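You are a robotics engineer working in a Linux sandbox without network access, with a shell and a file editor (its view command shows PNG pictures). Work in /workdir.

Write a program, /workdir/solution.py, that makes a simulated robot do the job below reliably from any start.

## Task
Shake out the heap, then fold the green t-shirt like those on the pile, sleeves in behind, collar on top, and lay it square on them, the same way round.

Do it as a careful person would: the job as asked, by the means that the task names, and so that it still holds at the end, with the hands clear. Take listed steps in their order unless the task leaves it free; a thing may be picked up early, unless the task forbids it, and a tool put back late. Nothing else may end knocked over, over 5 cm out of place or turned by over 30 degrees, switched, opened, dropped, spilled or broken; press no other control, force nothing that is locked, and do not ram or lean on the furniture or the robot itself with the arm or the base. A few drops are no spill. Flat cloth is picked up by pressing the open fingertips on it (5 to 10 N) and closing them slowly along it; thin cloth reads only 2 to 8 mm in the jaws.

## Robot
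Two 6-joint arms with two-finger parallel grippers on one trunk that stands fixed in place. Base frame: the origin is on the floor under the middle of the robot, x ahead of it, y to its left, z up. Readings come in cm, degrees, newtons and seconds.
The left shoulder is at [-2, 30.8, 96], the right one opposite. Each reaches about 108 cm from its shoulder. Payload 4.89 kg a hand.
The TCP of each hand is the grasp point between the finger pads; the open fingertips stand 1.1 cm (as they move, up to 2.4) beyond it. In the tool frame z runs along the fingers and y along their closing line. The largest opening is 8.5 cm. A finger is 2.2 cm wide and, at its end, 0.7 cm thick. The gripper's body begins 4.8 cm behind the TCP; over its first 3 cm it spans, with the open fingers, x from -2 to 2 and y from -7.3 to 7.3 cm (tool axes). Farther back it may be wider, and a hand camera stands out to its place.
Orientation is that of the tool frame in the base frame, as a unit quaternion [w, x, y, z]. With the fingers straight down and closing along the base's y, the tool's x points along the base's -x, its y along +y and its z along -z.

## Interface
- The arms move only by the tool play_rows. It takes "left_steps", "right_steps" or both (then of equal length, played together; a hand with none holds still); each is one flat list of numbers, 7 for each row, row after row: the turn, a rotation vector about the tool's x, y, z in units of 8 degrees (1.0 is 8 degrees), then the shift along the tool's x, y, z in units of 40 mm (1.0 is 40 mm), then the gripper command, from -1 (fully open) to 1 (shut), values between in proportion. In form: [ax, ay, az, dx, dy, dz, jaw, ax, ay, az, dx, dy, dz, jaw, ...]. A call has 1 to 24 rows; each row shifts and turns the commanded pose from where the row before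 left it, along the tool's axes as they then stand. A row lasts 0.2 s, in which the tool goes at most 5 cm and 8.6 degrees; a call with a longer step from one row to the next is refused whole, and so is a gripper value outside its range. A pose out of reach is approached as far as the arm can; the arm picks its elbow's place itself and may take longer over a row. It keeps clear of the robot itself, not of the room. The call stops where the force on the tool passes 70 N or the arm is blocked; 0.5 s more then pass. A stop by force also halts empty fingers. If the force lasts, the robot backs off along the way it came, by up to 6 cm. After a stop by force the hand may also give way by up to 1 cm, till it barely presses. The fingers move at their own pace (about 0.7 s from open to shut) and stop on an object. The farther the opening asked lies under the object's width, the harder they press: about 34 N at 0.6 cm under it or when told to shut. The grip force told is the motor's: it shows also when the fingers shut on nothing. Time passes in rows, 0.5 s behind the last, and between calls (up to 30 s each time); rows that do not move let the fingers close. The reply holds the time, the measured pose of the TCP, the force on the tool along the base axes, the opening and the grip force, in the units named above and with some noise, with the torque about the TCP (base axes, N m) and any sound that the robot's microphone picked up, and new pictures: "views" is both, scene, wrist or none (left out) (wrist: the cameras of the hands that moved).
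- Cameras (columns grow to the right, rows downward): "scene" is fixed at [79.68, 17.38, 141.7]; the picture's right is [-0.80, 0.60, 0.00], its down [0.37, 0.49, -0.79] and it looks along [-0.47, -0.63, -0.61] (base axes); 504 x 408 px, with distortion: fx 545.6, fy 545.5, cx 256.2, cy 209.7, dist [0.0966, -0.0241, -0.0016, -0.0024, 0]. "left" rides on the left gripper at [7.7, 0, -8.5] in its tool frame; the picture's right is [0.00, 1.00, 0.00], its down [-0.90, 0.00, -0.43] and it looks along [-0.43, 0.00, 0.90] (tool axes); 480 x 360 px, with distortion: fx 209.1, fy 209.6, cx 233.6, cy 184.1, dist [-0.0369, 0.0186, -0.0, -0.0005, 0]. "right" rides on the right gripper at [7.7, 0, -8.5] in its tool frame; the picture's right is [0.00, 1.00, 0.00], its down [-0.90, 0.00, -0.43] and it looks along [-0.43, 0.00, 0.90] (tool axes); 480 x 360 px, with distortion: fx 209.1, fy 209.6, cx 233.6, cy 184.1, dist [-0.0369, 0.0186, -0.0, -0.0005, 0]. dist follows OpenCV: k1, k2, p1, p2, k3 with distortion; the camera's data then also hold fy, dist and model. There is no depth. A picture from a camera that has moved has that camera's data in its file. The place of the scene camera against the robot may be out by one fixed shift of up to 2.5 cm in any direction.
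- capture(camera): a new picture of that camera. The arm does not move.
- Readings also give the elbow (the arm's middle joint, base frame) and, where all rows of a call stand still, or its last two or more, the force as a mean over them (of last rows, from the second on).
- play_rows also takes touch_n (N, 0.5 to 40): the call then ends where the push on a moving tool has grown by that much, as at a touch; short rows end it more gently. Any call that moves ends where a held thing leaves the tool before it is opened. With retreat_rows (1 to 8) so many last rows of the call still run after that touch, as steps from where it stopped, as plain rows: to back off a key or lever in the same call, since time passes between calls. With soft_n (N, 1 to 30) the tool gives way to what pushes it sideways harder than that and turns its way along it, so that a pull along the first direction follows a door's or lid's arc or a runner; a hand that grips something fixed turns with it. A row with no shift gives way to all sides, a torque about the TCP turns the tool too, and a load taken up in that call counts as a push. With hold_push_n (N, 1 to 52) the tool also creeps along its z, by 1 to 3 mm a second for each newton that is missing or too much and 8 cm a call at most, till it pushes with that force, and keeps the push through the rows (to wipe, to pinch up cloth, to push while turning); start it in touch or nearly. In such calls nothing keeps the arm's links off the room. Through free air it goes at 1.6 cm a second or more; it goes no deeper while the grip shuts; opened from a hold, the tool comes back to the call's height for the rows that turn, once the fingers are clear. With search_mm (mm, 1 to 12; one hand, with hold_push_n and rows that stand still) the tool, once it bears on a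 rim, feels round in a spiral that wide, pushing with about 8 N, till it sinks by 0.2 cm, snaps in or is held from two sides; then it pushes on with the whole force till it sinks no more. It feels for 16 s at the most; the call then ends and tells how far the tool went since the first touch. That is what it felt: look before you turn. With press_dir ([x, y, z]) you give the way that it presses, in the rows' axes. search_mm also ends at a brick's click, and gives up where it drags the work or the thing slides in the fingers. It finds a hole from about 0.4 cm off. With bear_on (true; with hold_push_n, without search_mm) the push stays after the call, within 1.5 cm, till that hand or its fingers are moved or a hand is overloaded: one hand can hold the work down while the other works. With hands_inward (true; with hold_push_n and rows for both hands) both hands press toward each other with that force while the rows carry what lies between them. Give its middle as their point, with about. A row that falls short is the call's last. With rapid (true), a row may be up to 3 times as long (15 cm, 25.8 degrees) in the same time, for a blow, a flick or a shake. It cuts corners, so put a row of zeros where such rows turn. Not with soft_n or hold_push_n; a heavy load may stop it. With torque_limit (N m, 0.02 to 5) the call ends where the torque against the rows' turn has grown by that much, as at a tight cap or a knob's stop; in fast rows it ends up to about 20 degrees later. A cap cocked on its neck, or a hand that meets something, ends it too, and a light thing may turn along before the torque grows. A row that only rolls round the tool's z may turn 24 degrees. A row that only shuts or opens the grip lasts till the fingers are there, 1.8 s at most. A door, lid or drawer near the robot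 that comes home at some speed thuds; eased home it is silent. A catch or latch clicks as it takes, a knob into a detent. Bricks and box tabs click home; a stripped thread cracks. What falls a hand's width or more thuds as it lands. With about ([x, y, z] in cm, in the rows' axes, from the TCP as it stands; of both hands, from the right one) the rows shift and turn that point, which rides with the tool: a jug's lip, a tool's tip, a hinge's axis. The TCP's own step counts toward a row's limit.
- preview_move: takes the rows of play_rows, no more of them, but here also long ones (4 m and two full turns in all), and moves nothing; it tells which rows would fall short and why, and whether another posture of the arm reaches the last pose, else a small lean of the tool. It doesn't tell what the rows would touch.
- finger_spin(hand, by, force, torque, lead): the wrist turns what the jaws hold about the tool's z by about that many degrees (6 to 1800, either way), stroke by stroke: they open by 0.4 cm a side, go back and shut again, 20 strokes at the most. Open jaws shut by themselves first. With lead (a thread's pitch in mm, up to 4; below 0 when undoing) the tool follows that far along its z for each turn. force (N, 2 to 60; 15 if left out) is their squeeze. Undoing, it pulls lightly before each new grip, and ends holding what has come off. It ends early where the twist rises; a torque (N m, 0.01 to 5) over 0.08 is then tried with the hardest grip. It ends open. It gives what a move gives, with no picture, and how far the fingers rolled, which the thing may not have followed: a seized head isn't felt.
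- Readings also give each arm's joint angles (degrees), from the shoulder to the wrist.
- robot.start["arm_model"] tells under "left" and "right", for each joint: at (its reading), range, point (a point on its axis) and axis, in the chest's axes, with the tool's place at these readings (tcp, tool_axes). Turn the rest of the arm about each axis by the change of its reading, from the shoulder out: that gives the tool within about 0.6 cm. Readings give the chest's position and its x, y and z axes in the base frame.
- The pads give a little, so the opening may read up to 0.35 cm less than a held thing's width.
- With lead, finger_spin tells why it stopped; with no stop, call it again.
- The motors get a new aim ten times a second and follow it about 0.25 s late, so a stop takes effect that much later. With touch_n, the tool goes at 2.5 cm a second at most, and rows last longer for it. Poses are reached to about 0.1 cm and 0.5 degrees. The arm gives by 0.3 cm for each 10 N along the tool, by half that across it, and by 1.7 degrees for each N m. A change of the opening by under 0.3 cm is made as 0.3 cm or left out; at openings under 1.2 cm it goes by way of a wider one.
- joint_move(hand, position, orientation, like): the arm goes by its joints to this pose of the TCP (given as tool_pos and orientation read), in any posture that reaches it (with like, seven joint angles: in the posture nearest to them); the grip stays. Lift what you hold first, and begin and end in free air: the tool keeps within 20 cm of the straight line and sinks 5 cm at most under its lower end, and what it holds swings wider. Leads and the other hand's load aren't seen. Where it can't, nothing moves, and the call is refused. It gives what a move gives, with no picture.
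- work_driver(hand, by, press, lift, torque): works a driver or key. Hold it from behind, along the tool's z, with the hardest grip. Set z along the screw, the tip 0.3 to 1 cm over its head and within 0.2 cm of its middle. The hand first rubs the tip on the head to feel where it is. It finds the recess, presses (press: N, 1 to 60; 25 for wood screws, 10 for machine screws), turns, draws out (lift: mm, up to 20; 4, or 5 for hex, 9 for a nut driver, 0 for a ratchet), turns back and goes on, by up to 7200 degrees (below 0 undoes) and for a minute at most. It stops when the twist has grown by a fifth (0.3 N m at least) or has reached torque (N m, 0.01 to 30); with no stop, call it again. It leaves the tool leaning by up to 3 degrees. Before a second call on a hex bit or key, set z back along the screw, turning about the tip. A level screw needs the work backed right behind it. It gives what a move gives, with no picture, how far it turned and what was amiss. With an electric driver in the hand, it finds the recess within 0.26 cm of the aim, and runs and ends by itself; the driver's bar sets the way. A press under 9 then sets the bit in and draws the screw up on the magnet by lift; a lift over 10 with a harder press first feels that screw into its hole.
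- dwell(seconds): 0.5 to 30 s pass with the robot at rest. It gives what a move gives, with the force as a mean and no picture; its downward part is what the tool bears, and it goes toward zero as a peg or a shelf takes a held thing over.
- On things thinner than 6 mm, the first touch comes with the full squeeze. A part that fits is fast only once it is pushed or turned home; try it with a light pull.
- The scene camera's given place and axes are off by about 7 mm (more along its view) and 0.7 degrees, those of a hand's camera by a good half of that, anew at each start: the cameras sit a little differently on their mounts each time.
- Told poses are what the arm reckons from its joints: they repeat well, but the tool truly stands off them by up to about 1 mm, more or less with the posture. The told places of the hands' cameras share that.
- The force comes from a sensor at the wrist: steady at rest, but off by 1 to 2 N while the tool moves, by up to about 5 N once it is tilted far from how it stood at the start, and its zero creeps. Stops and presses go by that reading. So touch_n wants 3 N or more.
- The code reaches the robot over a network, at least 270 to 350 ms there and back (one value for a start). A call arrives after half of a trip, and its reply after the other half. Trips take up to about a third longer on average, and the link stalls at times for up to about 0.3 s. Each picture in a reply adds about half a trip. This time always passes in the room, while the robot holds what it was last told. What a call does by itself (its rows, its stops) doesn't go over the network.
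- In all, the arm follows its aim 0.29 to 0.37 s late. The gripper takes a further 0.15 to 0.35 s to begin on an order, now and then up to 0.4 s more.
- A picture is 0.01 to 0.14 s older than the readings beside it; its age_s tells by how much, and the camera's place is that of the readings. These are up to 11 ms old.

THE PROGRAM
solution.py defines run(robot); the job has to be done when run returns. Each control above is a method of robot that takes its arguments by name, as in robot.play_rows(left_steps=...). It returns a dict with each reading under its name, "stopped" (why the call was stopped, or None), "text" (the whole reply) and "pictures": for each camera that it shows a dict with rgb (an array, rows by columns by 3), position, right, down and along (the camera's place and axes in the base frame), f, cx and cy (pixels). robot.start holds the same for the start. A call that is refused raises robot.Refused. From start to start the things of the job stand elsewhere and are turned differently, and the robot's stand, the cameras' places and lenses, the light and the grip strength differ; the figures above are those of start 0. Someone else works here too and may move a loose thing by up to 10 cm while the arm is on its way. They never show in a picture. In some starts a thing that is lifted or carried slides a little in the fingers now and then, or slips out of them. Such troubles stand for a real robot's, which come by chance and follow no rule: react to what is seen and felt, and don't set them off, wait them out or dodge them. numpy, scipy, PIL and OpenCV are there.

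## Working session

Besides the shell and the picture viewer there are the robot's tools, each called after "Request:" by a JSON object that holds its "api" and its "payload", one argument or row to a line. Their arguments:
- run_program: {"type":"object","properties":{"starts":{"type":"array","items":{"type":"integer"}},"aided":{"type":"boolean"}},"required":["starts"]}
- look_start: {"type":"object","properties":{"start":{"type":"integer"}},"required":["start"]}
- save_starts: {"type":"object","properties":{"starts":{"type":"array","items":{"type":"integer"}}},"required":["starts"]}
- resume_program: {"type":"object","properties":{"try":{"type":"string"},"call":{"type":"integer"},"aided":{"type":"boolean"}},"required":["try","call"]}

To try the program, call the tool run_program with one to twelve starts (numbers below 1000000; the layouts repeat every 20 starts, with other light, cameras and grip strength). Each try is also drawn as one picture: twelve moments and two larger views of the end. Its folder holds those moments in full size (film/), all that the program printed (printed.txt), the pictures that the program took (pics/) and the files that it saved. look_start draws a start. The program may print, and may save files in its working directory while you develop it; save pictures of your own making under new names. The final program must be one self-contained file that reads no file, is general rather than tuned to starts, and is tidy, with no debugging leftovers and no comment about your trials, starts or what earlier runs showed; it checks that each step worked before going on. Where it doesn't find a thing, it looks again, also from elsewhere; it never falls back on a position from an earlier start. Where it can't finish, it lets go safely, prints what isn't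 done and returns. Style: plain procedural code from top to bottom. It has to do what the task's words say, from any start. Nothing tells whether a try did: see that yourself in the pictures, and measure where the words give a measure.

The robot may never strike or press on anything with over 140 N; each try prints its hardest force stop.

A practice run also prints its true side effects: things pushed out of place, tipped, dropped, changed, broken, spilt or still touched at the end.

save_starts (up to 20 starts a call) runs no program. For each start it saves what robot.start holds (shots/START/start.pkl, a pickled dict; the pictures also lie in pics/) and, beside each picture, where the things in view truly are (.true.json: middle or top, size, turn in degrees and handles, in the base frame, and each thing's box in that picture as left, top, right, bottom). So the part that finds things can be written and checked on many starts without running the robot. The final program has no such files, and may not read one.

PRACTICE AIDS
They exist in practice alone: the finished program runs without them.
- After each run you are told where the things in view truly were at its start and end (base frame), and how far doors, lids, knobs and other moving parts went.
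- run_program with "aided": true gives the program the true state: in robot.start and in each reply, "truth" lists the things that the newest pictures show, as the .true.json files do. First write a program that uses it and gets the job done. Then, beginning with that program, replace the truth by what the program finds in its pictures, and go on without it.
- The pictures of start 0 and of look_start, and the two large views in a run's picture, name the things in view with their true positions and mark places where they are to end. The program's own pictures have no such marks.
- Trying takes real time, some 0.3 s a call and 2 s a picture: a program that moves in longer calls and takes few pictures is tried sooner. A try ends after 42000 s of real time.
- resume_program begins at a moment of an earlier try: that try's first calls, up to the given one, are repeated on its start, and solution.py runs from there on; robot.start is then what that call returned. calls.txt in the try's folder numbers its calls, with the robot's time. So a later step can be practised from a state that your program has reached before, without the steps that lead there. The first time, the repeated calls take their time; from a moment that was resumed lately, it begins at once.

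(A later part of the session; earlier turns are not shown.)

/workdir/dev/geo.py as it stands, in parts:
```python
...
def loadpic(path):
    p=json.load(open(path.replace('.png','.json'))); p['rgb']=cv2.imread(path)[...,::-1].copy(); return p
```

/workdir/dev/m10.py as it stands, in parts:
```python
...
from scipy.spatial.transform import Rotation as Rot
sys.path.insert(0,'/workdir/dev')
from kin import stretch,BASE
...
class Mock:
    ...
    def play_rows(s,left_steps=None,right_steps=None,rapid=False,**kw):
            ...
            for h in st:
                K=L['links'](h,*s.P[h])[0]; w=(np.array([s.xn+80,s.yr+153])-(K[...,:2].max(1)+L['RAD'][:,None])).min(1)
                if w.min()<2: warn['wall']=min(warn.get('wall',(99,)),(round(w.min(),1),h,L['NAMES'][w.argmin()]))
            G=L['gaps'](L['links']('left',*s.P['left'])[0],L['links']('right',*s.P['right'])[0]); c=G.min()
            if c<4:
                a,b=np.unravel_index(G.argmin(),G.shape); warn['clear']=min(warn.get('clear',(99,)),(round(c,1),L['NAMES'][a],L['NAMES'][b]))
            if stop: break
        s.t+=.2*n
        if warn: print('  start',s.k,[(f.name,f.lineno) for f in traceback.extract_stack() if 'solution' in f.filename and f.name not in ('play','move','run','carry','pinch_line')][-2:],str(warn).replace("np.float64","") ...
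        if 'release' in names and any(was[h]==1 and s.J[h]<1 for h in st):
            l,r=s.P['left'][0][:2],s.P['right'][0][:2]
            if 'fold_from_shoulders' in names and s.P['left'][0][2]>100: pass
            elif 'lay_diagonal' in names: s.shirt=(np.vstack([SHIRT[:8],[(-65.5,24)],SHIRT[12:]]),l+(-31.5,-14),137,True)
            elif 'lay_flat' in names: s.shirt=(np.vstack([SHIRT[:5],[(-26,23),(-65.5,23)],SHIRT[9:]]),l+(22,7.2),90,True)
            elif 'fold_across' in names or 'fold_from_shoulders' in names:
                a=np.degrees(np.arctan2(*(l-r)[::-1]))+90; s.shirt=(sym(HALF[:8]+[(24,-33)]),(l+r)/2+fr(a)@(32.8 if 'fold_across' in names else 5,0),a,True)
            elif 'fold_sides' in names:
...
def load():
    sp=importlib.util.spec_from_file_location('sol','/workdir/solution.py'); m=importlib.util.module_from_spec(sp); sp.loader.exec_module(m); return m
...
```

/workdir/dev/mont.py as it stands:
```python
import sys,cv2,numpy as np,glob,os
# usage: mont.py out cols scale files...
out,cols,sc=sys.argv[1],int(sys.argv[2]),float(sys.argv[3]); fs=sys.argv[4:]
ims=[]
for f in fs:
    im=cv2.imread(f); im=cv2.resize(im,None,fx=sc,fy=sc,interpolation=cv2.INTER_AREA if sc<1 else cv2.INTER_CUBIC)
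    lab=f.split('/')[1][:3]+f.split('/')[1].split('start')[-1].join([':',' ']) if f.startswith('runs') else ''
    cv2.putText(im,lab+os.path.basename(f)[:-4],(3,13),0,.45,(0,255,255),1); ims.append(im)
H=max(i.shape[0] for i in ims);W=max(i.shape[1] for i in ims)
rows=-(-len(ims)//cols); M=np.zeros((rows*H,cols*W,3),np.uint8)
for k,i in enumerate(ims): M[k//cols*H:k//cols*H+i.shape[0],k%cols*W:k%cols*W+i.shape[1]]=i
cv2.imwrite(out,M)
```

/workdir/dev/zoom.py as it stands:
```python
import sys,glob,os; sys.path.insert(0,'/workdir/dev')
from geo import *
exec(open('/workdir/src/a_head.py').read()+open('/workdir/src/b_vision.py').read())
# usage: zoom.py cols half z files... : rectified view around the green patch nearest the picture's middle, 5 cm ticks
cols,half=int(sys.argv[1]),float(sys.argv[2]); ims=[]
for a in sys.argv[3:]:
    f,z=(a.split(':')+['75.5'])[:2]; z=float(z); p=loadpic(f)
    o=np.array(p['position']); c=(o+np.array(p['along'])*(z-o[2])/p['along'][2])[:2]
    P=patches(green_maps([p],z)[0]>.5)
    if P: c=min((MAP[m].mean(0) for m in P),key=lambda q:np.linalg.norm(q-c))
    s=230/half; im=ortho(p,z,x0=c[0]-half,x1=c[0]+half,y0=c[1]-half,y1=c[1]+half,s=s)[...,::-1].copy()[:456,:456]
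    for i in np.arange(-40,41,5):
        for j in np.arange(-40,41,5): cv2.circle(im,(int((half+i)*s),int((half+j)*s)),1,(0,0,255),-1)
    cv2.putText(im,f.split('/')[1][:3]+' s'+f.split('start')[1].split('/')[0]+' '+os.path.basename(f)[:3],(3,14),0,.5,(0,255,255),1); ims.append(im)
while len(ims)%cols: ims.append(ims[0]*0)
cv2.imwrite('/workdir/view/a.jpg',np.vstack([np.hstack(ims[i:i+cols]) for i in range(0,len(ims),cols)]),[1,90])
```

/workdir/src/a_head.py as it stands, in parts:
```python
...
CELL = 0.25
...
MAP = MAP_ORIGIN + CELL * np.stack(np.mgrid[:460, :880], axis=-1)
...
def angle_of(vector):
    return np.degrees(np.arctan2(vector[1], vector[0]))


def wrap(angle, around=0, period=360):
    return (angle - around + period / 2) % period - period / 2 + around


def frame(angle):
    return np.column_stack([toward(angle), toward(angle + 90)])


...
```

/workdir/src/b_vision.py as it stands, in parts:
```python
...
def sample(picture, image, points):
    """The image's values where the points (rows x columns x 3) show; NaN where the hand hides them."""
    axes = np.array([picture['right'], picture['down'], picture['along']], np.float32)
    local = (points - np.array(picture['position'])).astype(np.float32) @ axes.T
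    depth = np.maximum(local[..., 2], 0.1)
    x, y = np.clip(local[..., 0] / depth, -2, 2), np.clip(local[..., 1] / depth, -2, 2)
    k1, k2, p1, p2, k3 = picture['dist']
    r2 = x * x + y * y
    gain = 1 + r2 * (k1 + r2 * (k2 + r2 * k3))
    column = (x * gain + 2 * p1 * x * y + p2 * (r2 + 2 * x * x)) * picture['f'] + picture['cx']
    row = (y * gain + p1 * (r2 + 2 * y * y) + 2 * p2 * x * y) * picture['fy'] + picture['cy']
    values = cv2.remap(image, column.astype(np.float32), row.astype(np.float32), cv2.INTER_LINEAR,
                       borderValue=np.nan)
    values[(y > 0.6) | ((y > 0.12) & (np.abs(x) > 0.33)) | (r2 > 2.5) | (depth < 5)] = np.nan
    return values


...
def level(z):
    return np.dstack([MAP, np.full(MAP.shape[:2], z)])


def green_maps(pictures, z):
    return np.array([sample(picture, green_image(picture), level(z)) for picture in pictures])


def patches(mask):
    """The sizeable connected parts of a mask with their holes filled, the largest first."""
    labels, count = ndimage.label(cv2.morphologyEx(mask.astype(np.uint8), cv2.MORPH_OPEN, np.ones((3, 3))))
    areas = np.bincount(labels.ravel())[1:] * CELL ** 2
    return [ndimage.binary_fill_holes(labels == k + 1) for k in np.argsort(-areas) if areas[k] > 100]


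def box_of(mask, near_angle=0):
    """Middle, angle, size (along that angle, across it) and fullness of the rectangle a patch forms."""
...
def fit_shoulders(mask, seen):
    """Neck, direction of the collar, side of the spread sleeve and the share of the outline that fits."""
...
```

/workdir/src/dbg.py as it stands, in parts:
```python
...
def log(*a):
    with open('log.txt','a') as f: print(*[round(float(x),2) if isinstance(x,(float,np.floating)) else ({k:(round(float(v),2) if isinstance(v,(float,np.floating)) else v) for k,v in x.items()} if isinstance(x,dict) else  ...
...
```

View /workdir/view/a.jpg

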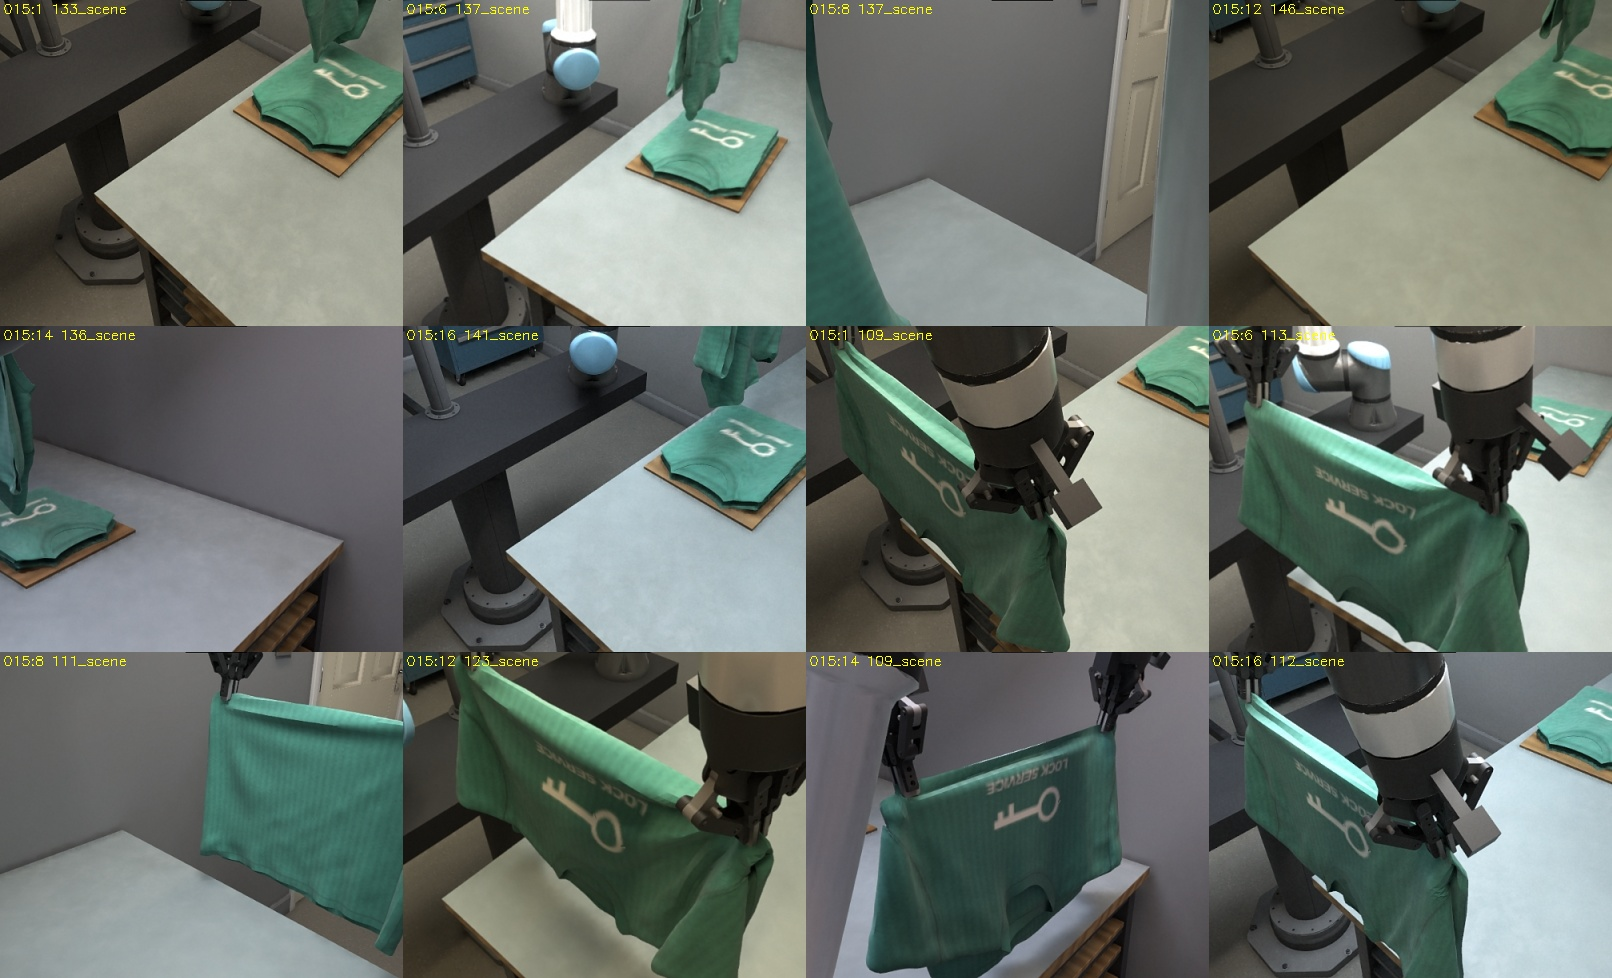

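```bash
cd /workdir && R=runs/015_start; python3 dev/zoom.py 3 42 ${R}1/pics/094_left.png:74.5 ${R}6/pics/098_left.png:74.5 ${R}8/pics/096_left.png:74.5 ${R}12/pics/111_left.png:74.5 ${R}14/pics/097_left.png:74.5 ${R}16/pics/097_left.png:74.5; cp view/a.jpg view/b.jpg; python3 dev/zoom.py 3 46 ${R}1/pics/075_left.png:74.5 ${R}6/pics/078_left.png:74.5 ${R}8/pics/076_left.png:74.5 ${R}12/pics/093_left.png:74.5 ${R}14/pics/080_left.png:74.5 ${R}16/pics/080_left.png:74.5
```

```text
(no output)
```

View /workdir/view/b.jpg

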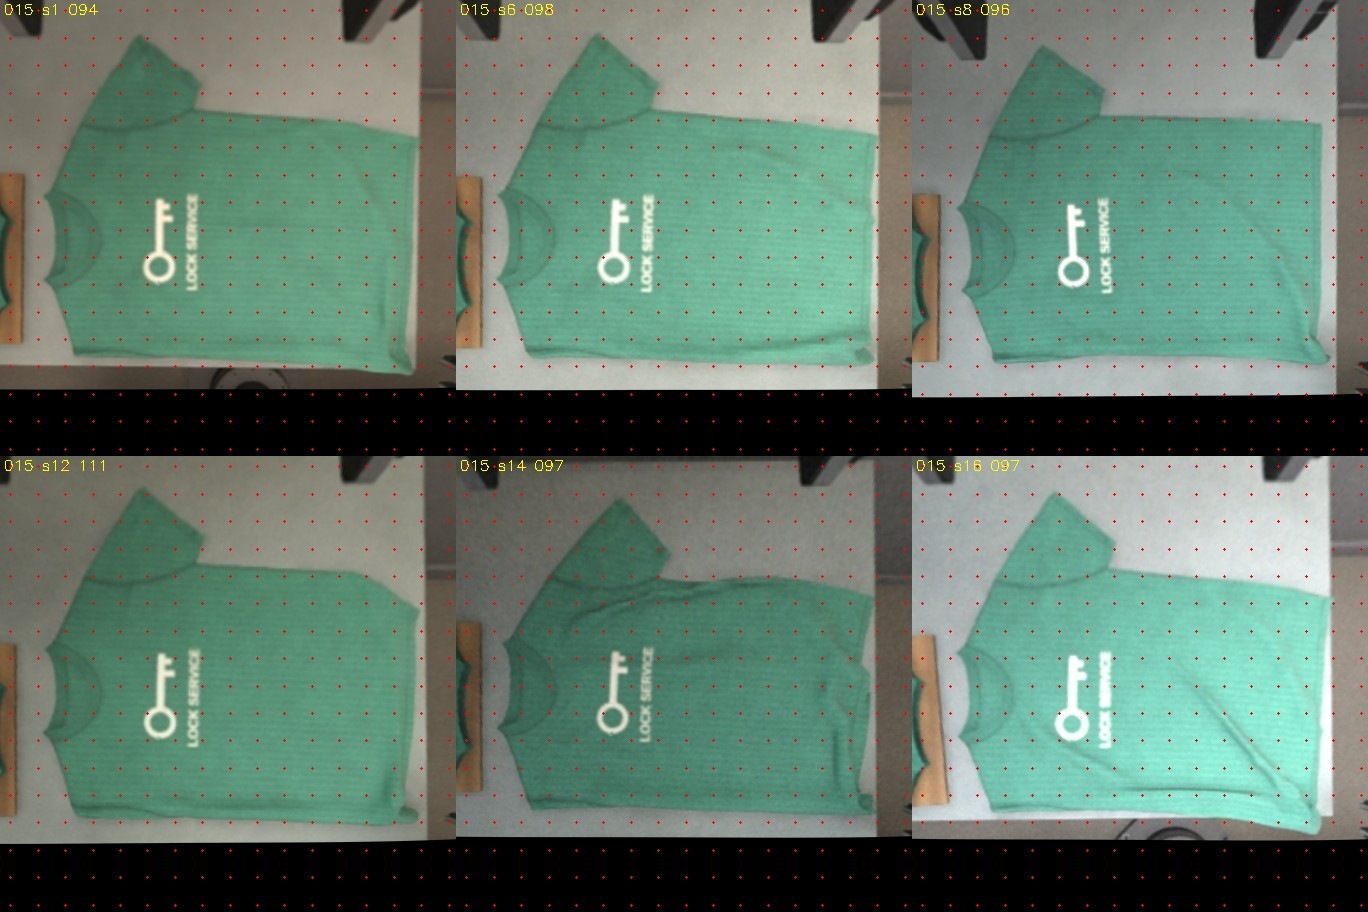

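View /workdir/view/a.jpg

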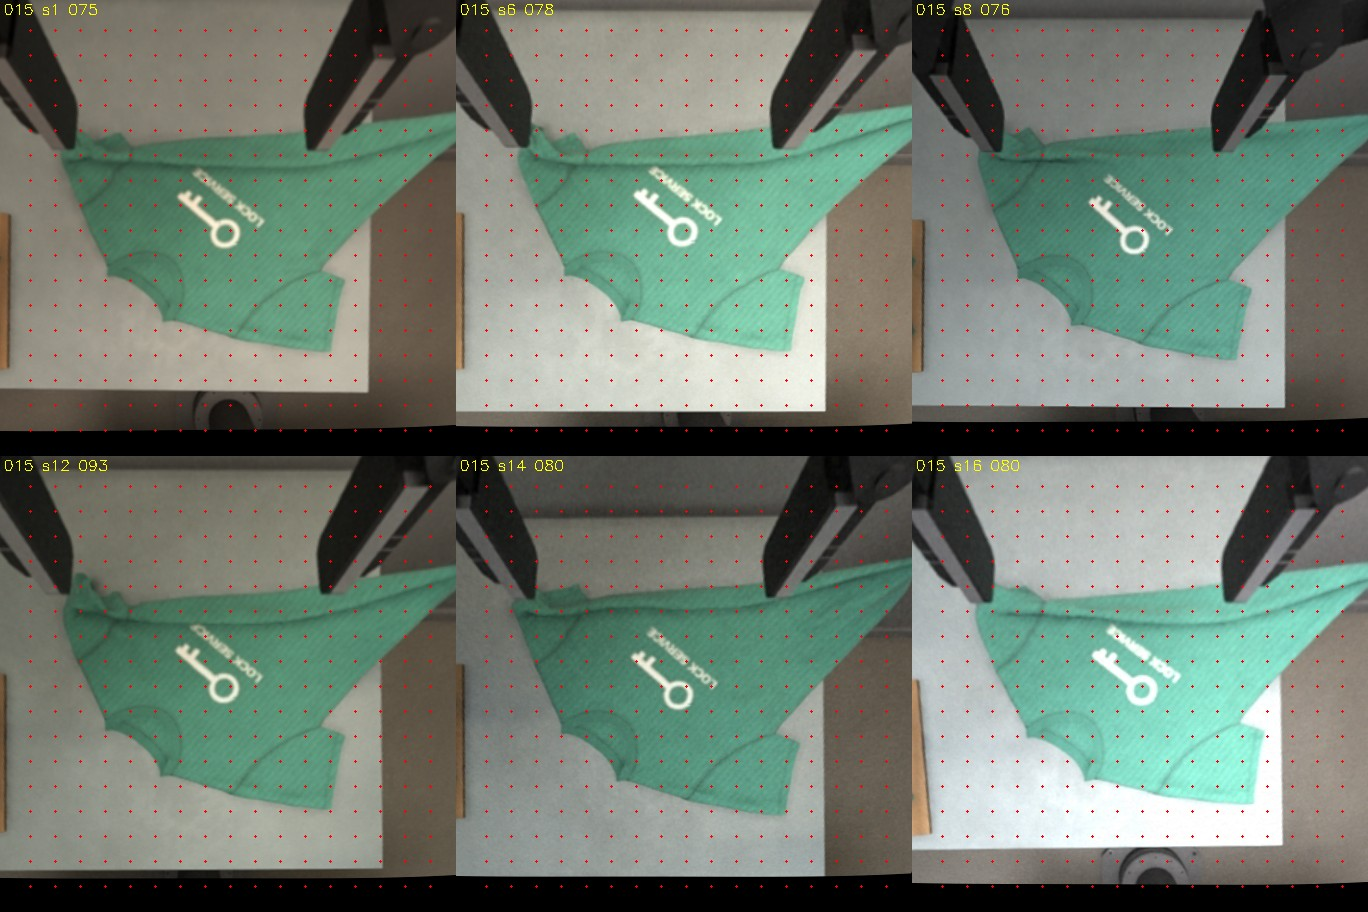

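```bash
cd /workdir && for k in 0 3 9 11 13 19; do echo "== $k"; grep -A30 "^HALF" runs/015_start$k/log.txt | grep "^slack\|^pinched\|^over\|T over" | sed 's/array//g; s/ open .*//; s/, /,/g' | cut -c1-170; done; echo; grep -A12 "^STACK" runs/015_start6/log.txt | sed 's/array//g; s/ open .*//; s/, /,/g' | cut -c1-260; echo; for k in 0 1 3 6 9 11 12 15; do echo "== 13/$k"; grep "^pinched" runs/013_start$k/log.txt | tail -2| sed 's/, /,/g' | cut -c1-170; done
```

```text
== 0
slack t 244.7 | l [39.18,11.5,76.85] F[-0.2,-2.1,8.1] gap 0.72 g 15.7 | r [38.2,-14.93,76.71] F[0.1,1.1,6.4] gap 0.51 g 6.5
pinched t 249.5 | l [39.18,11.51,76.85] F[-0.3,-2.2,8.4] gap 0.72 g 16.0 | r [38.22,-14.85,76.74] F[-0.2,-0.9,2.7] gap 0.39 g 22.6
over t 260.5 | l [45.09,50.26,134.67] F[1.3,-1.6,-0.3] gap 0.72 g 15.1 | r [45.97,23.07,134.74] F[-0.2,0.9,-1.8] gap 0.39 g 22.6
   T over own [[45.5,21.1,94.7],[45.1,25.2,127.1],[41.5,32.2,116.1],[50.3,31.4,86.0]] neck [46.1,26.6,121.2]
== 3
slack t 257.2 | l [42.46,33.53,76.81] F[0.0,-1.8,8.3] gap 0.76 g 4.4 | r [33.49,11.27,76.83] F[0.3,1.7,8.4] gap 0.53 g 19.6
pinched t 262.2 | l [42.46,33.5,76.98] F[0.2,0.1,1.2] gap 0.49 g 19.7 | r [33.49,11.27,76.83] F[0.1,1.6,8.6] gap 0.53 g 19.6
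over t 273.4 | l [35.59,69.23,134.55] F[-1.3,-0.7,-0.7] gap 0.43 g 19.8 | r [35.44,45.28,134.6] F[0.6,-0.5,-1.8] gap 0.53 g 20.2
   T over own [[33.3,51.0,92.0],[32.6,43.6,125.9],[34.9,47.7,124.1],[37.3,64.4,85.2]] neck [36.9,45.4,115.3]
== 9
pinched t 245.1 | l [39.58,11.09,76.89] F[0.2,-2.0,7.2] gap 0.64 g 21.2 | r [41.83,-16.72,76.86] F[0.9,2.1,5.4] gap 0.43 g 35.8
over t 255.9 | l [45.19,51.94,134.27] F[-0.3,-1.4,-0.1] gap 0.64 g 20.3 | r [45.91,23.28,134.28] F[-0.6,0.6,-0.8] gap 0.41 g 35.8
   T over own [[48.4,18.6,100.8],[43.7,24.3,124.2],[41.5,36.6,114.2],[51.3,32.4,88.9]] neck [47.9,25.0,123.8]
== 11
slack t 259.0 | l [40.86,28.06,76.86] F[1.1,0.2,6.1] gap 0.68 g 10.9 | r [36.66,2.46,76.75] F[-0.7,1.0,7.0] gap 0.68 g 7.1
slack t 268.0 | l [40.89,28.03,76.96] F[0.3,0.4,2.1] gap 0.65 g 13.9 | r [36.67,2.47,76.89] F[0.3,0.7,0.8] gap 0.41 g 29.4
pinched t 271.5 | l [40.9,28.03,76.99] F[0.8,0.4,1.3] gap 0.59 g 22.7 | r [36.67,2.47,76.89] F[0.3,0.7,0.8] gap 0.41 g 30.1
over t 282.5 | l [37.79,67.21,134.25] F[1.2,0.5,-0.2] gap 0.56 g 22.7 | r [38.01,40.38,134.1] F[2.8,-3.2,-0.6] gap 0.36 g 29.7
   T over own [[37.9,39.0,93.3],[37.9,39.9,128.0],[32.9,45.9,117.7],[41.6,53.0,83.7]] neck [38.4,44.6,117.9]
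== 13
slack t 245.2 | l [45.23,11.52,76.84] F[0.3,-1.7,6.8] gap 0.53 g 19.2 | r [38.64,-11.3,76.93] F[-3.5,2.0,5.6] gap 0.6 g 12.7
pinched t 249.3 | l [45.23,11.52,76.84] F[0.3,-1.6,6.9] gap 0.53 g 19.0 | r [38.52,-11.32,77.06] F[-0.7,-0.2,1.7] gap 0.4 g 28.7
over t 260.1 | l [48.88,48.64,134.11] F[0.3,-0.7,-2.6] gap 0.47 g 18.2 | r [49.31,24.03,134.3] F[1.8,0.4,-1.3] gap 0.4 g 28.6
   T over own [[47.9,39.8,86.7],[45.4,40.6,103.0],[48.8,27.9,116.0],[51.2,37.8,84.8]] neck [51.4,21.6,117.3]
== 19
pinched t 237.0 | l [41.73,18.22,76.82] F[0.3,-1.1,8.1] gap 0.69 g 17.4 | r [38.02,-6.99,76.84] F[0.3,0.3,6.8] gap 0.76 g 14.0
over t 247.7 | l [45.09,56.96,134.32] F[-0.4,-0.6,0.4] gap 0.69 g 17.7 | r [45.79,30.71,134.65] F[-1.6,1.0,-0.3] gap 0.71 g 13.5
   T over own [[43.0,30.7,93.0],[44.6,29.7,127.6],[41.8,36.5,117.2],[49.4,41.9,86.2]] neck [46.1,33.3,119.6]

STACK {'middle': ([53.01,45.52]),'angle': -88.51,'size': ([33.94,32.  ]),'fullness': 0.97} rel [-0.27  0.29] print [-5.32  0.52] 52.55
PUSH from [ 52.73  45.24 -88.01] to [57.73 66.93 -9.85] via [  54.   20. -120.]
pushed t 338.0 | l [67.66,35.25,76.0] F[0.7,8.6,8.7] gap 8.61 g 2.3 | r [48.0,-34.99,115.93] F[0.0,-0.1,0.3] gap 2.52 g 0.0
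  pile {'middle': ([55.18,20.85]),'angle': -116.52,'size': ([35.7 ,33.79]),'fullness': 0.97} ([54.8,20.0,77.8],244.0)
PUSH from [  55.18   20.85 -116.52] to [57.73 66.93 -9.85] via [57.73 66.93 -9.85]
pushed t 360.8 | l [78.94,72.77,75.7] F[2.2,1.6,-1.5] gap 8.53 g 0.0 | r [48.03,-34.97,115.92] F[0.5,-0.1,0.4] gap 2.52 g 0.1
  pile {'middle': ([57.42,59.23]),'angle': -15.18,'size': ([35.7 ,33.95]),'fullness': 0.96} ([58.6,59.2,77.8],-15.0)
PUSH from [ 57.42  59.23 -15.18] to [57.73 66.93 -9.85] via [57.73 66.93 -9.85]
MISHAP stopped in row 13 (left hand): the force on the tool passed its limit at 79 N (the readings are from after the stop); the commanded pose is now the measured one t 377.9 | l [60.6,48.19,75.77] F[0.0,0.4,5.8] gap 8.73 g 1.9 | r [48.04,-35.0,115.93] F[0.2,
   T  own [[73.9,69.5,78.8],[69.5,53.4,79.9],[59.3,66.6,79.1],[62.6,63.1,78.8]] neck [74.3,60.3,79.1]

== 13/0
pinched t 164.4 | l [41.05,31.41,76.92] F[-0.2,-0.5,2.3] gap 0.24 g 31.0 | r [40.38,-29.29,76.7] F[0.4,1.1,5.4] gap 0.39 g 33.9
pinched t 207.4 | l [35.18,-2.16,76.79] F[0.1,-0.1,1.9] gap 0.39 g 23.3 | r [57.68,-1.83,76.92] F[0.9,-0.5,6.8] gap 0.63 g 14.9
== 13/1
pinched t 277.6 | l [42.55,11.34,76.94] F[0.3,0.2,1.7] gap 0.29 g 28.5 | r [42.22,-18.51,76.33] F[-3.4,1.2,9.9] gap 0.0 g 24.2
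pinched t 283.9 | l [42.55,11.34,76.94] F[-0.2,0.0,1.5] gap 0.29 g 28.9 | r [42.27,-18.53,76.49] F[-0.8,-0.1,4.9] gap 0.14 g 32.7
== 13/3
pinched t 206.4 | l [38.95,28.37,77.26] F[0.3,-1.3,6.8] gap 0.76 g 14.3 | r [59.49,29.0,76.95] F[-0.4,-0.1,1.9] gap 0.63 g 12.0
pinched t 280.4 | l [43.6,31.0,76.86] F[0.1,0.1,0.4] gap 0.49 g 19.6 | r [44.87,5.24,77.03] F[0.4,1.5,5.4] gap 0.79 g 15.8
== 13/6
pinched t 70.2 | l [70.21,11.0,76.66] F[0.5,1.0,0.4] gap 0.41 g 44.8 | r [48.1,-34.97,115.82] F[-0.1,-0.1,0.3] gap 8.53 g 0.1
pinched t 121.6 | l [44.15,19.3,76.61] F[2.1,-0.2,6.9] gap 0.35 g 39.5 | r [81.57,-27.43,83.83] F[0.0,0.6,0.0] gap 0.2 g 44.9
== 13/9
pinched t 60.2 | l [60.85,3.23,76.74] F[-0.9,-1.1,8.2] gap 0.6 g 24.6 | r [47.94,-35.71,115.98] F[0.2,0.7,-0.9] gap 8.53 g 0.0
pinched t 125.3 | l [46.19,8.76,76.67] F[0.0,-0.7,3.1] gap 0.36 g 25.0 | r [81.54,-35.6,83.88] F[0.1,1.0,-0.6] gap 0.41 g 30.3
== 13/11
pinched t 169.5 | l [41.03,59.76,76.97] F[0.2,0.0,1.5] gap 0.36 g 29.6 | r [39.12,-0.38,76.72] F[0.0,0.9,1.3] gap 0.36 g 19.5
pinched t 206.3 | l [35.63,23.26,76.98] F[0.7,1.2,6.6] gap 0.48 g 29.8 | r [58.92,23.33,76.88] F[0.8,1.8,7.0] gap 0.48 g 30.0
== 13/12
pinched t 158.5 | l [40.99,31.3,76.93] F[-0.3,-0.2,0.6] gap 0.32 g 18.0 | r [39.82,-28.05,76.69] F[0.1,0.9,9.7] gap 0.43 g 24.6
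pinched t 213.7 | l [33.42,-1.94,76.99] F[-0.5,-0.3,0.7] gap 0.61 g 12.2 | r [56.47,-1.6,76.87] F[0.4,0.3,6.7] gap 0.68 g 17.2
== 13/15
pinched t 206.2 | l [37.9,11.94,77.13] F[1.6,0.6,7.9] gap 0.76 g 27.4 | r [59.9,13.1,76.9] F[0.3,-0.4,3.3] gap 0.64 g 16.5
pinched t 270.4 | l [42.88,14.23,77.24] F[1.0,0.8,8.1] gap 0.84 g 30.3 | r [45.12,-11.86,77.08] F[-0.4,-0.2,7.2] gap 0.44 g 31.4
```

```bash
cd /workdir && R=runs/015_start; python3 dev/mont.py view/a.jpg 3 1 ${R}6/pics/147_left.png ${R}6/pics/154_left.png ${R}6/pics/161_left.png ${R}6/pics/164_scene.png ${R}12/pics/156_left.png ${R}12/pics/170_left.png
```

```text
(no output)
```

View /workdir/view/a.jpg

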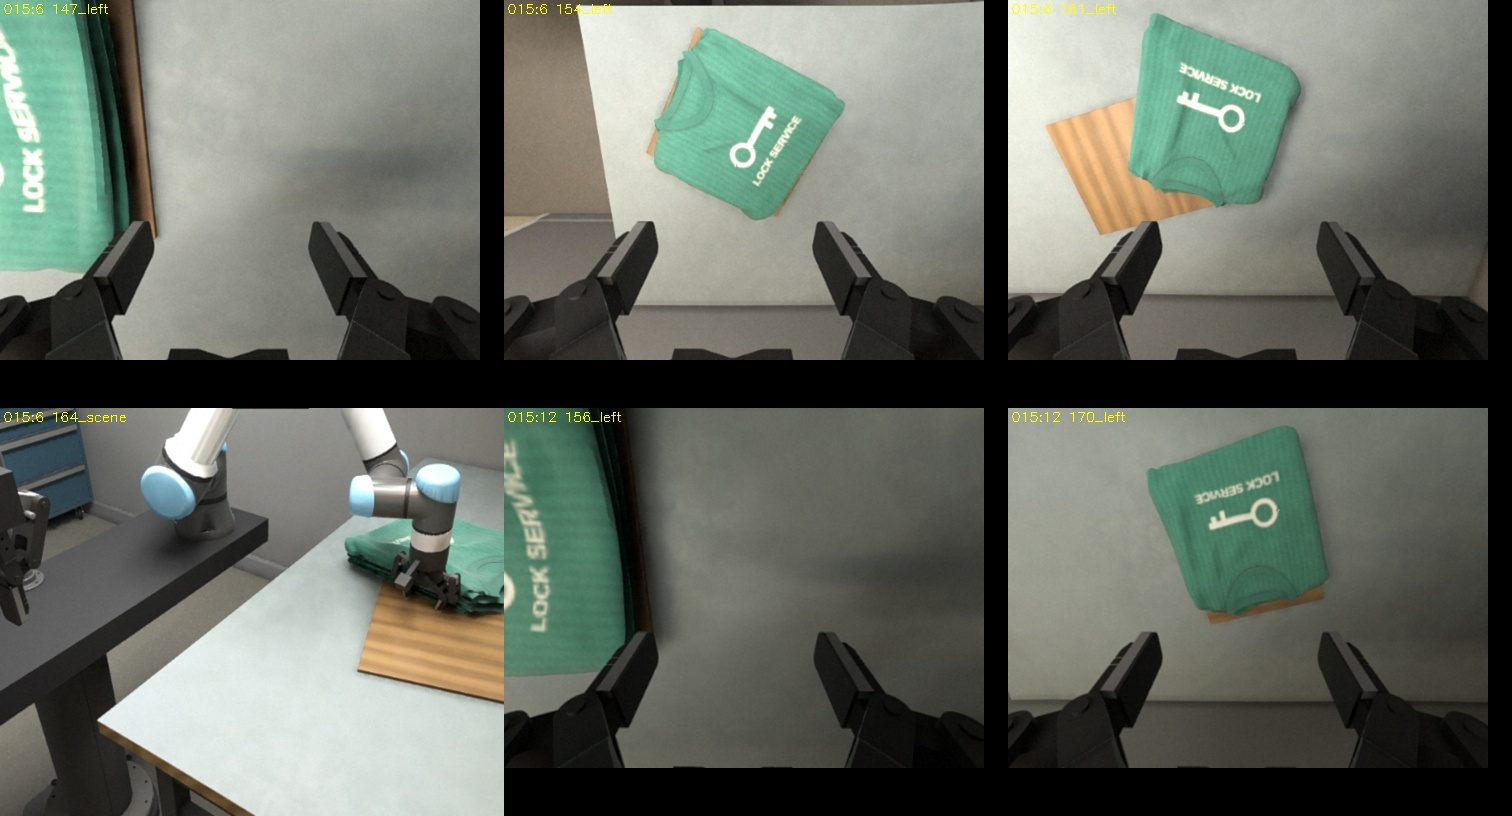

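```bash
cd /workdir && cat > dev/v2.py <<'EOF'
import sys,glob,os,re; sys.path.insert(0,'/workdir/dev')
from geo import *
exec(open('/workdir/src/a_head.py').read()+open('/workdir/src/b_vision.py').read())
np.set_printoptions(precision=2,suppress=True)
def T(run,k,tag):
    for l in open(f'/workdir/runs/{run}_start{k}/log.txt'):
        if l.startswith('   T '+tag+' '):
            m=re.search(r'own (\[\[.*?\]\]) neck (\[.*?\])',l); return np.array(eval(m[1])),np.array(eval(m[2]))
def pic(run,k,n,cam='left'): return loadpic(f'/workdir/runs/{run}_start{k}/pics/{n:03d}_{cam}.png')
def nearest(p,z):
    o=np.array(p['position']); c=(o+np.array(p['along'])*(z-o[2])/p['along'][2])[:2]
    g=green_maps([p],z)[0]; P=patches(g>.5); return min(P,key=lambda m:np.linalg.norm(MAP[m].mean(0)-c)),~np.isnan(g)
EOF
cat > /tmp/t.py <<'EOF'
exec(open('/workdir/dev/v2.py').read())
def pp(p,z,mask,near):
    red=sample(p,(p['rgb'][...,0].astype(np.float32)),level(z)); inner=ndimage.distance_transform_edt(mask)*CELL>1.5
    g=np.nan_to_num(green_maps([p],z)[0],nan=1)
    core=inner&(g<0.5); zone=ndimage.binary_dilation(core,iterations=4)&inner
    base=np.nanmedian(red[ndimage.binary_dilation(core,iterations=8)&inner&~zone]); top=np.nanpercentile(red[core],90)
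    out=[]
    for w in (np.clip(1-g/0.7,0,1)*inner, np.nan_to_num(np.clip((red-base)/(top-base)-.2,0,1))*zone):
        c=(MAP*w[...,None]).sum((0,1))/w.sum(); d=(MAP-c)[w>0]; C=(d.T*w[w>0])@d/w.sum(); ev,V=np.linalg.eigh(C)
        out.append((c,wrap(angle_of(V[:,0]),near,180),np.sqrt(ev),w.sum()*CELL**2))
    return out
for k,f,h,pl in ((1,94,117,124),(6,98,121,128),(8,96,119,126),(12,111,131,138),(14,97,117,125),(16,97,120,128)):
    for tag,n,z,near in (('flat',f,74.4,90),('half',h,74.9,-92)):
        p=pic('015',k,n); m,seen=nearest(p,z); own,neck=T('015',k,tag)
        s=f'{k} {tag}'
        for c,a,ev,ar in pp(p,z,m,near): s+=f' | a {a:.1f} neck {(neck[:2]-c)@frame(a)} sd {ev} A {ar:.0f}'
        if tag=='flat': nk,an,_,sh=fit_shoulders(m,seen); s+=f' fit {an:.1f} {(nk-c)@frame(a)}'
        print(s)
    p=pic('015',k,pl); g=green_maps([p],78.0)[0]>.5; g&=MAP[...,1]>p['position'][1]-19; m=min(patches(g),key=lambda m:np.linalg.norm(MAP[m].mean(0)-p['position'][:2])); b=box_of(m,-90)
    print('    pile',b['size'],round(b['angle'],1),[(round(a,1),(c-b['middle'])@frame(b['angle']),ev) for c,a,ev,ar in pp(p,78.6,m,-90)])
EOF
python3 /tmp/t.py | sed 's/array//g; s/np.float64//g'
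```

```text
1 flat | a 83.7 neck [21.27  1.64] sd [3.05 4.81] A 60 | a 85.2 neck [21.17  0.9 ] sd [2.94 4.72] A 37 fit 91.2 [20.95  1.39]
1 half | a -100.8 neck [21.73  2.33] sd [2.96 4.82] A 58 | a -100.3 neck [21.29  2.3 ] sd [2.82 4.72] A 34
    pile [34.24 27.3 ] -90.8 [((-96.7), ([-4.85,  0.56]), ([2.96, 4.65])), ((-97.5), ([-4.46,  0.39]), ([2.88, 4.6 ]))]
6 flat | a 82.8 neck [21.49  1.5 ] sd [3.   4.81] A 58 | a 83.1 neck [21.53  1.37] sd [3.   4.79] A 40 fit 90.3 [21.38  2.07]
6 half | a -98.3 neck [21.54  1.97] sd [2.98 4.81] A 55 | a -99.5 neck [21.28  2.65] sd [2.91 4.81] A 37
    pile [34.63 27.57] -88.1 [((-94.8), ([-4.82,  0.57]), ([2.97, 4.72])), ((-95.1), ([-4.88,  0.49]), ([3.  , 4.75]))]
8 flat | a 86.4 neck [21.7   1.56] sd [2.92 4.72] A 53 | a 88.0 neck [21.7   0.83] sd [2.91 4.67] A 35 fit 94.7 [20.53  2.13]
8 half | a -101.0 neck [21.3   1.88] sd [2.81 4.63] A 47 | a -102.0 neck [20.89  2.54] sd [2.72 4.66] A 29
    pile [33.61 26.7 ] -88.6 [((-95.3), ([-4.72,  0.62]), ([2.88, 4.53])), ((-96.2), ([-4.38,  0.41]), ([2.8 , 4.52]))]
12 flat | a 83.1 neck [21.15  0.39] sd [2.98 4.82] A 49 | a 84.6 neck [21.09 -0.39] sd [2.97 4.78] A 36 fit 90.3 [21.18  1.12]
12 half | a -95.7 neck [21.64  2.54] sd [2.94 4.78] A 48 | a -97.6 neck [21.15  3.57] sd [2.83 4.73] A 32
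    pile [34.82 27.85] -88.7 [((-94.7), ([-4.78,  0.59]), ([2.99, 4.71])), ((-94.2), ([-4.41,  0.65]), ([2.91, 4.68]))]
14 flat | a 81.1 neck [22.16  1.55] sd [2.95 4.67] A 49 | a 82.1 neck [21.99  0.86] sd [2.9  4.59] A 33 fit 85.2 [20.53  2.37]
14 half | a -98.0 neck [21.01  1.41] sd [2.71 4.75] A 44 | a -99.3 neck [20.21  2.17] sd [2.3  4.62] A 26
    pile [34.28 27.35] -88.4 [((-94.5), ([-4.8 ,  0.57]), ([2.93, 4.61])), ((-96.1), ([-4.45,  0.22]), ([2.83, 4.6 ]))]
16 flat | a 84.3 neck [21.8   0.58] sd [3.05 4.8 ] A 69 | a 84.3 neck [21.84  0.57] sd [3.05 4.78] A 52 fit 90.7 [21.18  1.27]
16 half | a -99.5 neck [21.78  2.27] sd [2.96 4.82] A 61 | a -99.3 neck [21.75  2.3 ] sd [2.95 4.82] A 44
    pile [34.23 27.18] -88.3 [((-95.9), ([-4.78,  0.45]), ([2.95, 4.68])), ((-96.5), ([-4.76,  0.3 ]), ([2.95, 4.69]))]
```

```bash
cd /workdir && cat runs/015_start12/pics/138_left.true.json 2>/dev/null | head -c 2500; echo; ls runs/015_start12/pics | grep true | head -3; python3 - <<'EOF'
import json,glob
for f in sorted(glob.glob('/workdir/shots/*/pics/*left.true.json'))[:40]:
    for t in json.load(open(f)) if isinstance(json.load(open(f)),list) else json.load(open(f)).get('things',[]):
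        if 'folded' in t['name'] or 'board' in t['name']: print(f.split('/')[3],t)
EOF
```

```text
1 {'name': 'folded green t-shirt', 'centre': [63.9, 58.4, 77.8], 'size': [28.6, 37.2, 2.0], 'yaw': -75.0, 'tilt': 0, 'foot_top_z': [76.9, 78.8], 'box': [349, 64, 484, 260]}
10 {'name': 'folded green t-shirt', 'centre': [54.4, 64.9, 77.8], 'size': [28.6, 37.2, 2.0], 'yaw': -108.0, 'tilt': 0, 'foot_top_z': [76.9, 78.8], 'box': [292, -7, 489, 224]}
10 {'name': 'folded green t-shirt', 'centre': [54.9, 65.2, 75.9], 'size': [28.6, 37.2, 2.0], 'yaw': -109.0, 'tilt': 0, 'foot_top_z': [74.9, 76.9], 'box': [290, -2, 379, 220]}
10 {'name': 'shirt board', 'centre': [55.0, 65.0, 74.4], 'size': [31.0, 38.0, 0.9], 'yaw': -108.0, 'tilt': 0, 'foot_top_z': [74.0, 74.9], 'box': [269, -2, 409, 233]}
13 {'name': 'folded green t-shirt', 'centre': [67.8, 44.6, 77.8], 'size': [28.6, 37.2, 2.0], 'yaw': -76.0, 'tilt': 0, 'foot_top_z': [76.9, 78.8], 'box': [310, 45, 485, 247]}
13 {'name': 'folded green t-shirt', 'centre': [68.0, 45.0, 75.9], 'size': [28.6, 37.2, 2.0], 'yaw': -77.0, 'tilt': 0, 'foot_top_z': [74.9, 76.9], 'box': [312, 76, 360, 222]}
13 {'name': 'shirt board', 'centre': [68.3, 44.9, 74.4], 'size': [31.0, 38.0, 0.9], 'yaw': -76.0, 'tilt': 0, 'foot_top_z': [74.0, 74.9], 'box': [295, 38, 485, 245]}
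2 {'name': 'folded green t-shirt', 'centre': [62.9, 55.9, 77.8], 'size': [28.6, 37.2, 2.0], 'yaw': -103.0, 'tilt': 0, 'foot_top_z': [76.9, 78.8], 'box': [311, 38, 485, 260]}
2 {'name': 'folded green t-shirt', 'centre': [63.3, 56.2, 75.9], 'size': [28.6, 37.2, 2.0], 'yaw': -104.0, 'tilt': 0, 'foot_top_z': [74.9, 76.9], 'box': [308, 45, 399, 229]}
2 {'name': 'shirt board', 'centre': [63.5, 55.9, 74.4], 'size': [31.0, 38.0, 0.9], 'yaw': -104.0, 'tilt': 0, 'foot_top_z': [74.0, 74.9], 'box': [289, 32, 421, 265]}
3 {'name': 'folded green t-shirt', 'centre': [49.7, 80.0, 77.8], 'size': [28.6, 37.2, 2.0], 'yaw': -77.0, 'tilt': 0, 'foot_top_z': [76.9, 78.8], 'box': [360, -7, 489, 226]}
4 {'name': 'folded green t-shirt', 'centre': [56.2, 52.7, 77.8], 'size': [28.6, 37.2, 2.0], 'yaw': -94.0, 'tilt': 0, 'foot_top_z': [76.9, 78.8], 'box': [319, -7, 489, 168]}
4 {'name': 'folded green t-shirt', 'centre': [56.5, 53.1, 75.9], 'size': [28.6, 37.2, 2.0], 'yaw': -96.0, 'tilt': 0, 'foot_top_z': [74.9, 76.9], 'box': [314, -3, 421, 168]}
4 {'name': 'shirt board', 'centre': [56.7, 52.9, 74.4], 'size': [31.0, 38.0, 0.9], 'yaw': -95.0, 'tilt': 0, 'foot_top_z': [74.0, 74.9], 'box': [297, -5, 466, 176]}
5 {'name': 'folded green t-shirt', 'centre': [49.9, 24.9, 77.8], 'size': [28.6, 37.2, 2.0], 'yaw': -97.0, 'tilt': 0, 'foot_top_z': [76.9, 78.8], 'box': [322, -7, 489, 198]}
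5 {'name': 'folded green t-shirt', 'centre': [50.2, 25.2, 75.9], 'size': [28.6, 37.2, 2.0], 'yaw': -99.0, 'tilt': 0, 'foot_top_z': [74.9, 76.9], 'box': [319, -2, 410, 195]}
8 {'name': 'folded green t-shirt', 'centre': [55.5, 65.9, 77.8], 'size': [28.6, 37.2, 2.0], 'yaw': -96.0, 'tilt': 0, 'foot_top_z': [76.9, 78.8], 'box': [336, -7, 489, 218]}
8 {'name': 'folded green t-shirt', 'centre': [55.9, 66.2, 75.9], 'size': [28.6, 37.2, 2.0], 'yaw': -98.0, 'tilt': 0, 'foot_top_z': [74.9, 76.9], 'box': [332, -3, 422, 214]}
8 {'name': 'shirt board', 'centre': [56.0, 66.0, 74.4], 'size': [31.0, 38.0, 0.9], 'yaw': -97.0, 'tilt': 0, 'foot_top_z': [74.0, 74.9], 'box': [313, -5, 462, 222]}
```

```bash
cd /workdir && grep -h "T stacked" runs/015_start{6,12,14,0}/log.txt | cut -c1-400; grep -l "not in the fingers" runs/*/log.txt; grep -B1 -A3 "^CORNER" runs/015_start12/log.txt | cut -c1-200; grep "^pinched\|^slack\|^high\|^air" runs/015_start12/log.txt | head -8 | cut -c1-170
```

```text
   T stacked own [[61.3, 31.1, 79.0], [44.5, 32.3, 79.6], [55.6, 44.9, 79.3], [52.8, 41.0, 78.9]] neck [52.3, 29.1, 79.0] open 0.31 top 82.8 corners [[37.9, 61.7, 80.6], [38.4, 30.1, 79.7], [69.0, 31.6, 79.9], [69.4, 59.4, 80.0]]
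   T stacked own [[61.3, 25.8, 79.0], [44.5, 29.7, 79.3], [53.4, 39.4, 79.7], [51.0, 36.7, 78.9]] neck [52.7, 25.2, 79.3] open 0.31 top 83.0 corners [[37.6, 58.1, 81.6], [37.6, 26.8, 78.7], [68.9, 25.7, 78.0], [67.4, 57.2, 79.8]]
   T stacked own [[54.2, 25.0, 79.0], [40.0, 29.4, 79.9], [54.3, 47.4, 79.4], [49.8, 37.1, 78.9]] neck [52.6, 28.0, 80.0] open 0.3 top 83.0 corners [[40.1, 25.0, 79.2], [66.3, 23.2, 78.7], [66.2, 58.3, 80.0], [38.0, 58.2, 79.5]]
   T stacked own [[59.1, 21.6, 79.0], [45.0, 25.0, 79.0], [54.0, 33.2, 79.5], [52.2, 30.9, 78.9]] neck [52.6, 24.3, 79.4] open 0.3 top 83.7 corners [[37.9, 52.2, 81.2], [39.4, 19.9, 79.6], [69.4, 23.2, 78.5], [65.1, 53.0, 81.1]]
runs/013_start0/log.txt
   T corner own [[76.1, -20.2, 74.3], [61.3, -22.0, 74.2], [73.0, -9.4, 74.1], [71.2, -26.6, 74.1]] neck [50.0, -16.6, 74.8] open 0.13 top 86.2 corners [[50.8, -14.6, 74.5], [54.6, -26.8, 79.4], [74.7
CORNER [69.89 -9.36] [-3.11  0.04]
slack t 120.8 | l [69.93, -9.5, 76.68] F[0.0, -0.9, 5.2] gap 0.68 g 6.7 | r [48.0, -45.07, 115.96] F[0.3, -0.3, -0.3] gap 8.53 g 0.0
slack t 129.0 | l [69.94, -9.5, 76.75] F[-0.9, -0.1, 1.0] gap 0.61 g 9.8 | r [48.0, -45.07, 115.96] F[0.3, -0.4, -0.1] gap 8.53 g 0.0
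pinched t 133.1 | l [69.93, -9.51, 76.71] F[-1.0, -0.2, 1.9] gap 0.5 g 24.8 | r [48.0, -45.07, 115.96] F[0.3, -0.2, -0.1] gap 8.53 g 0.0
slack t 120.8 | l [69.93, -9.5, 76.68] F[0.0, -0.9, 5.2] gap 0.68 g 6.7 | r [48.0, -45.07, 115.96] F[0.3, -0.3, -0.3] gap 8.53 g 0.0
slack t 129.0 | l [69.94, -9.5, 76.75] F[-0.9, -0.1, 1.0] gap 0.61 g 9.8 | r [48.0, -45.07, 115.96] F[0.3, -0.4, -0.1] gap 8.53 g 0.0
pinched t 133.1 | l [69.93, -9.51, 76.71] F[-1.0, -0.2, 1.9] gap 0.5 g 24.8 | r [48.0, -45.07, 115.96] F[0.3, -0.2, -0.1] gap 8.53 g 0.0
high t 140.3 | l [61.63, 4.93, 170.62] F[-0.8, -0.4, 0.4] gap 0.47 g 25.2 | r [36.75, -6.78, 110.98] F[-0.9, -0.6, 1.6] gap 8.53 g 0.0
slack t 161.1 | l [61.66, 4.88, 170.6] F[-0.8, -0.8, 0.1] gap 0.47 g 25.1 | r [64.13, -0.73, 99.98] F[-1.3, -0.7, 0.3] gap 0.4 g 6.9
air grasp t 164.6 | l [61.66, 4.88, 170.6] F[-0.9, -0.3, -0.2] gap 0.47 g 24.5 | r [64.13, -0.73, 99.99] F[-1.2, -0.5, 0.5] gap 0.32 g 18.3
slack t 196.0 | l [43.96, -7.65, 76.63] F[0.7, -0.1, 6.8] gap 0.36 g 6.5 | r [81.56, -43.55, 83.88] F[-0.4, -0.1, -0.6] gap 0.32 g 17.6
pinched t 199.8 | l [43.97, -7.67, 76.64] F[0.5, -0.4, 2.2] gap 0.32 g 20.3 | r [81.56, -43.55, 83.88] F[-0.6, 0.0, -0.5] gap 0.32 g 17.7
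```

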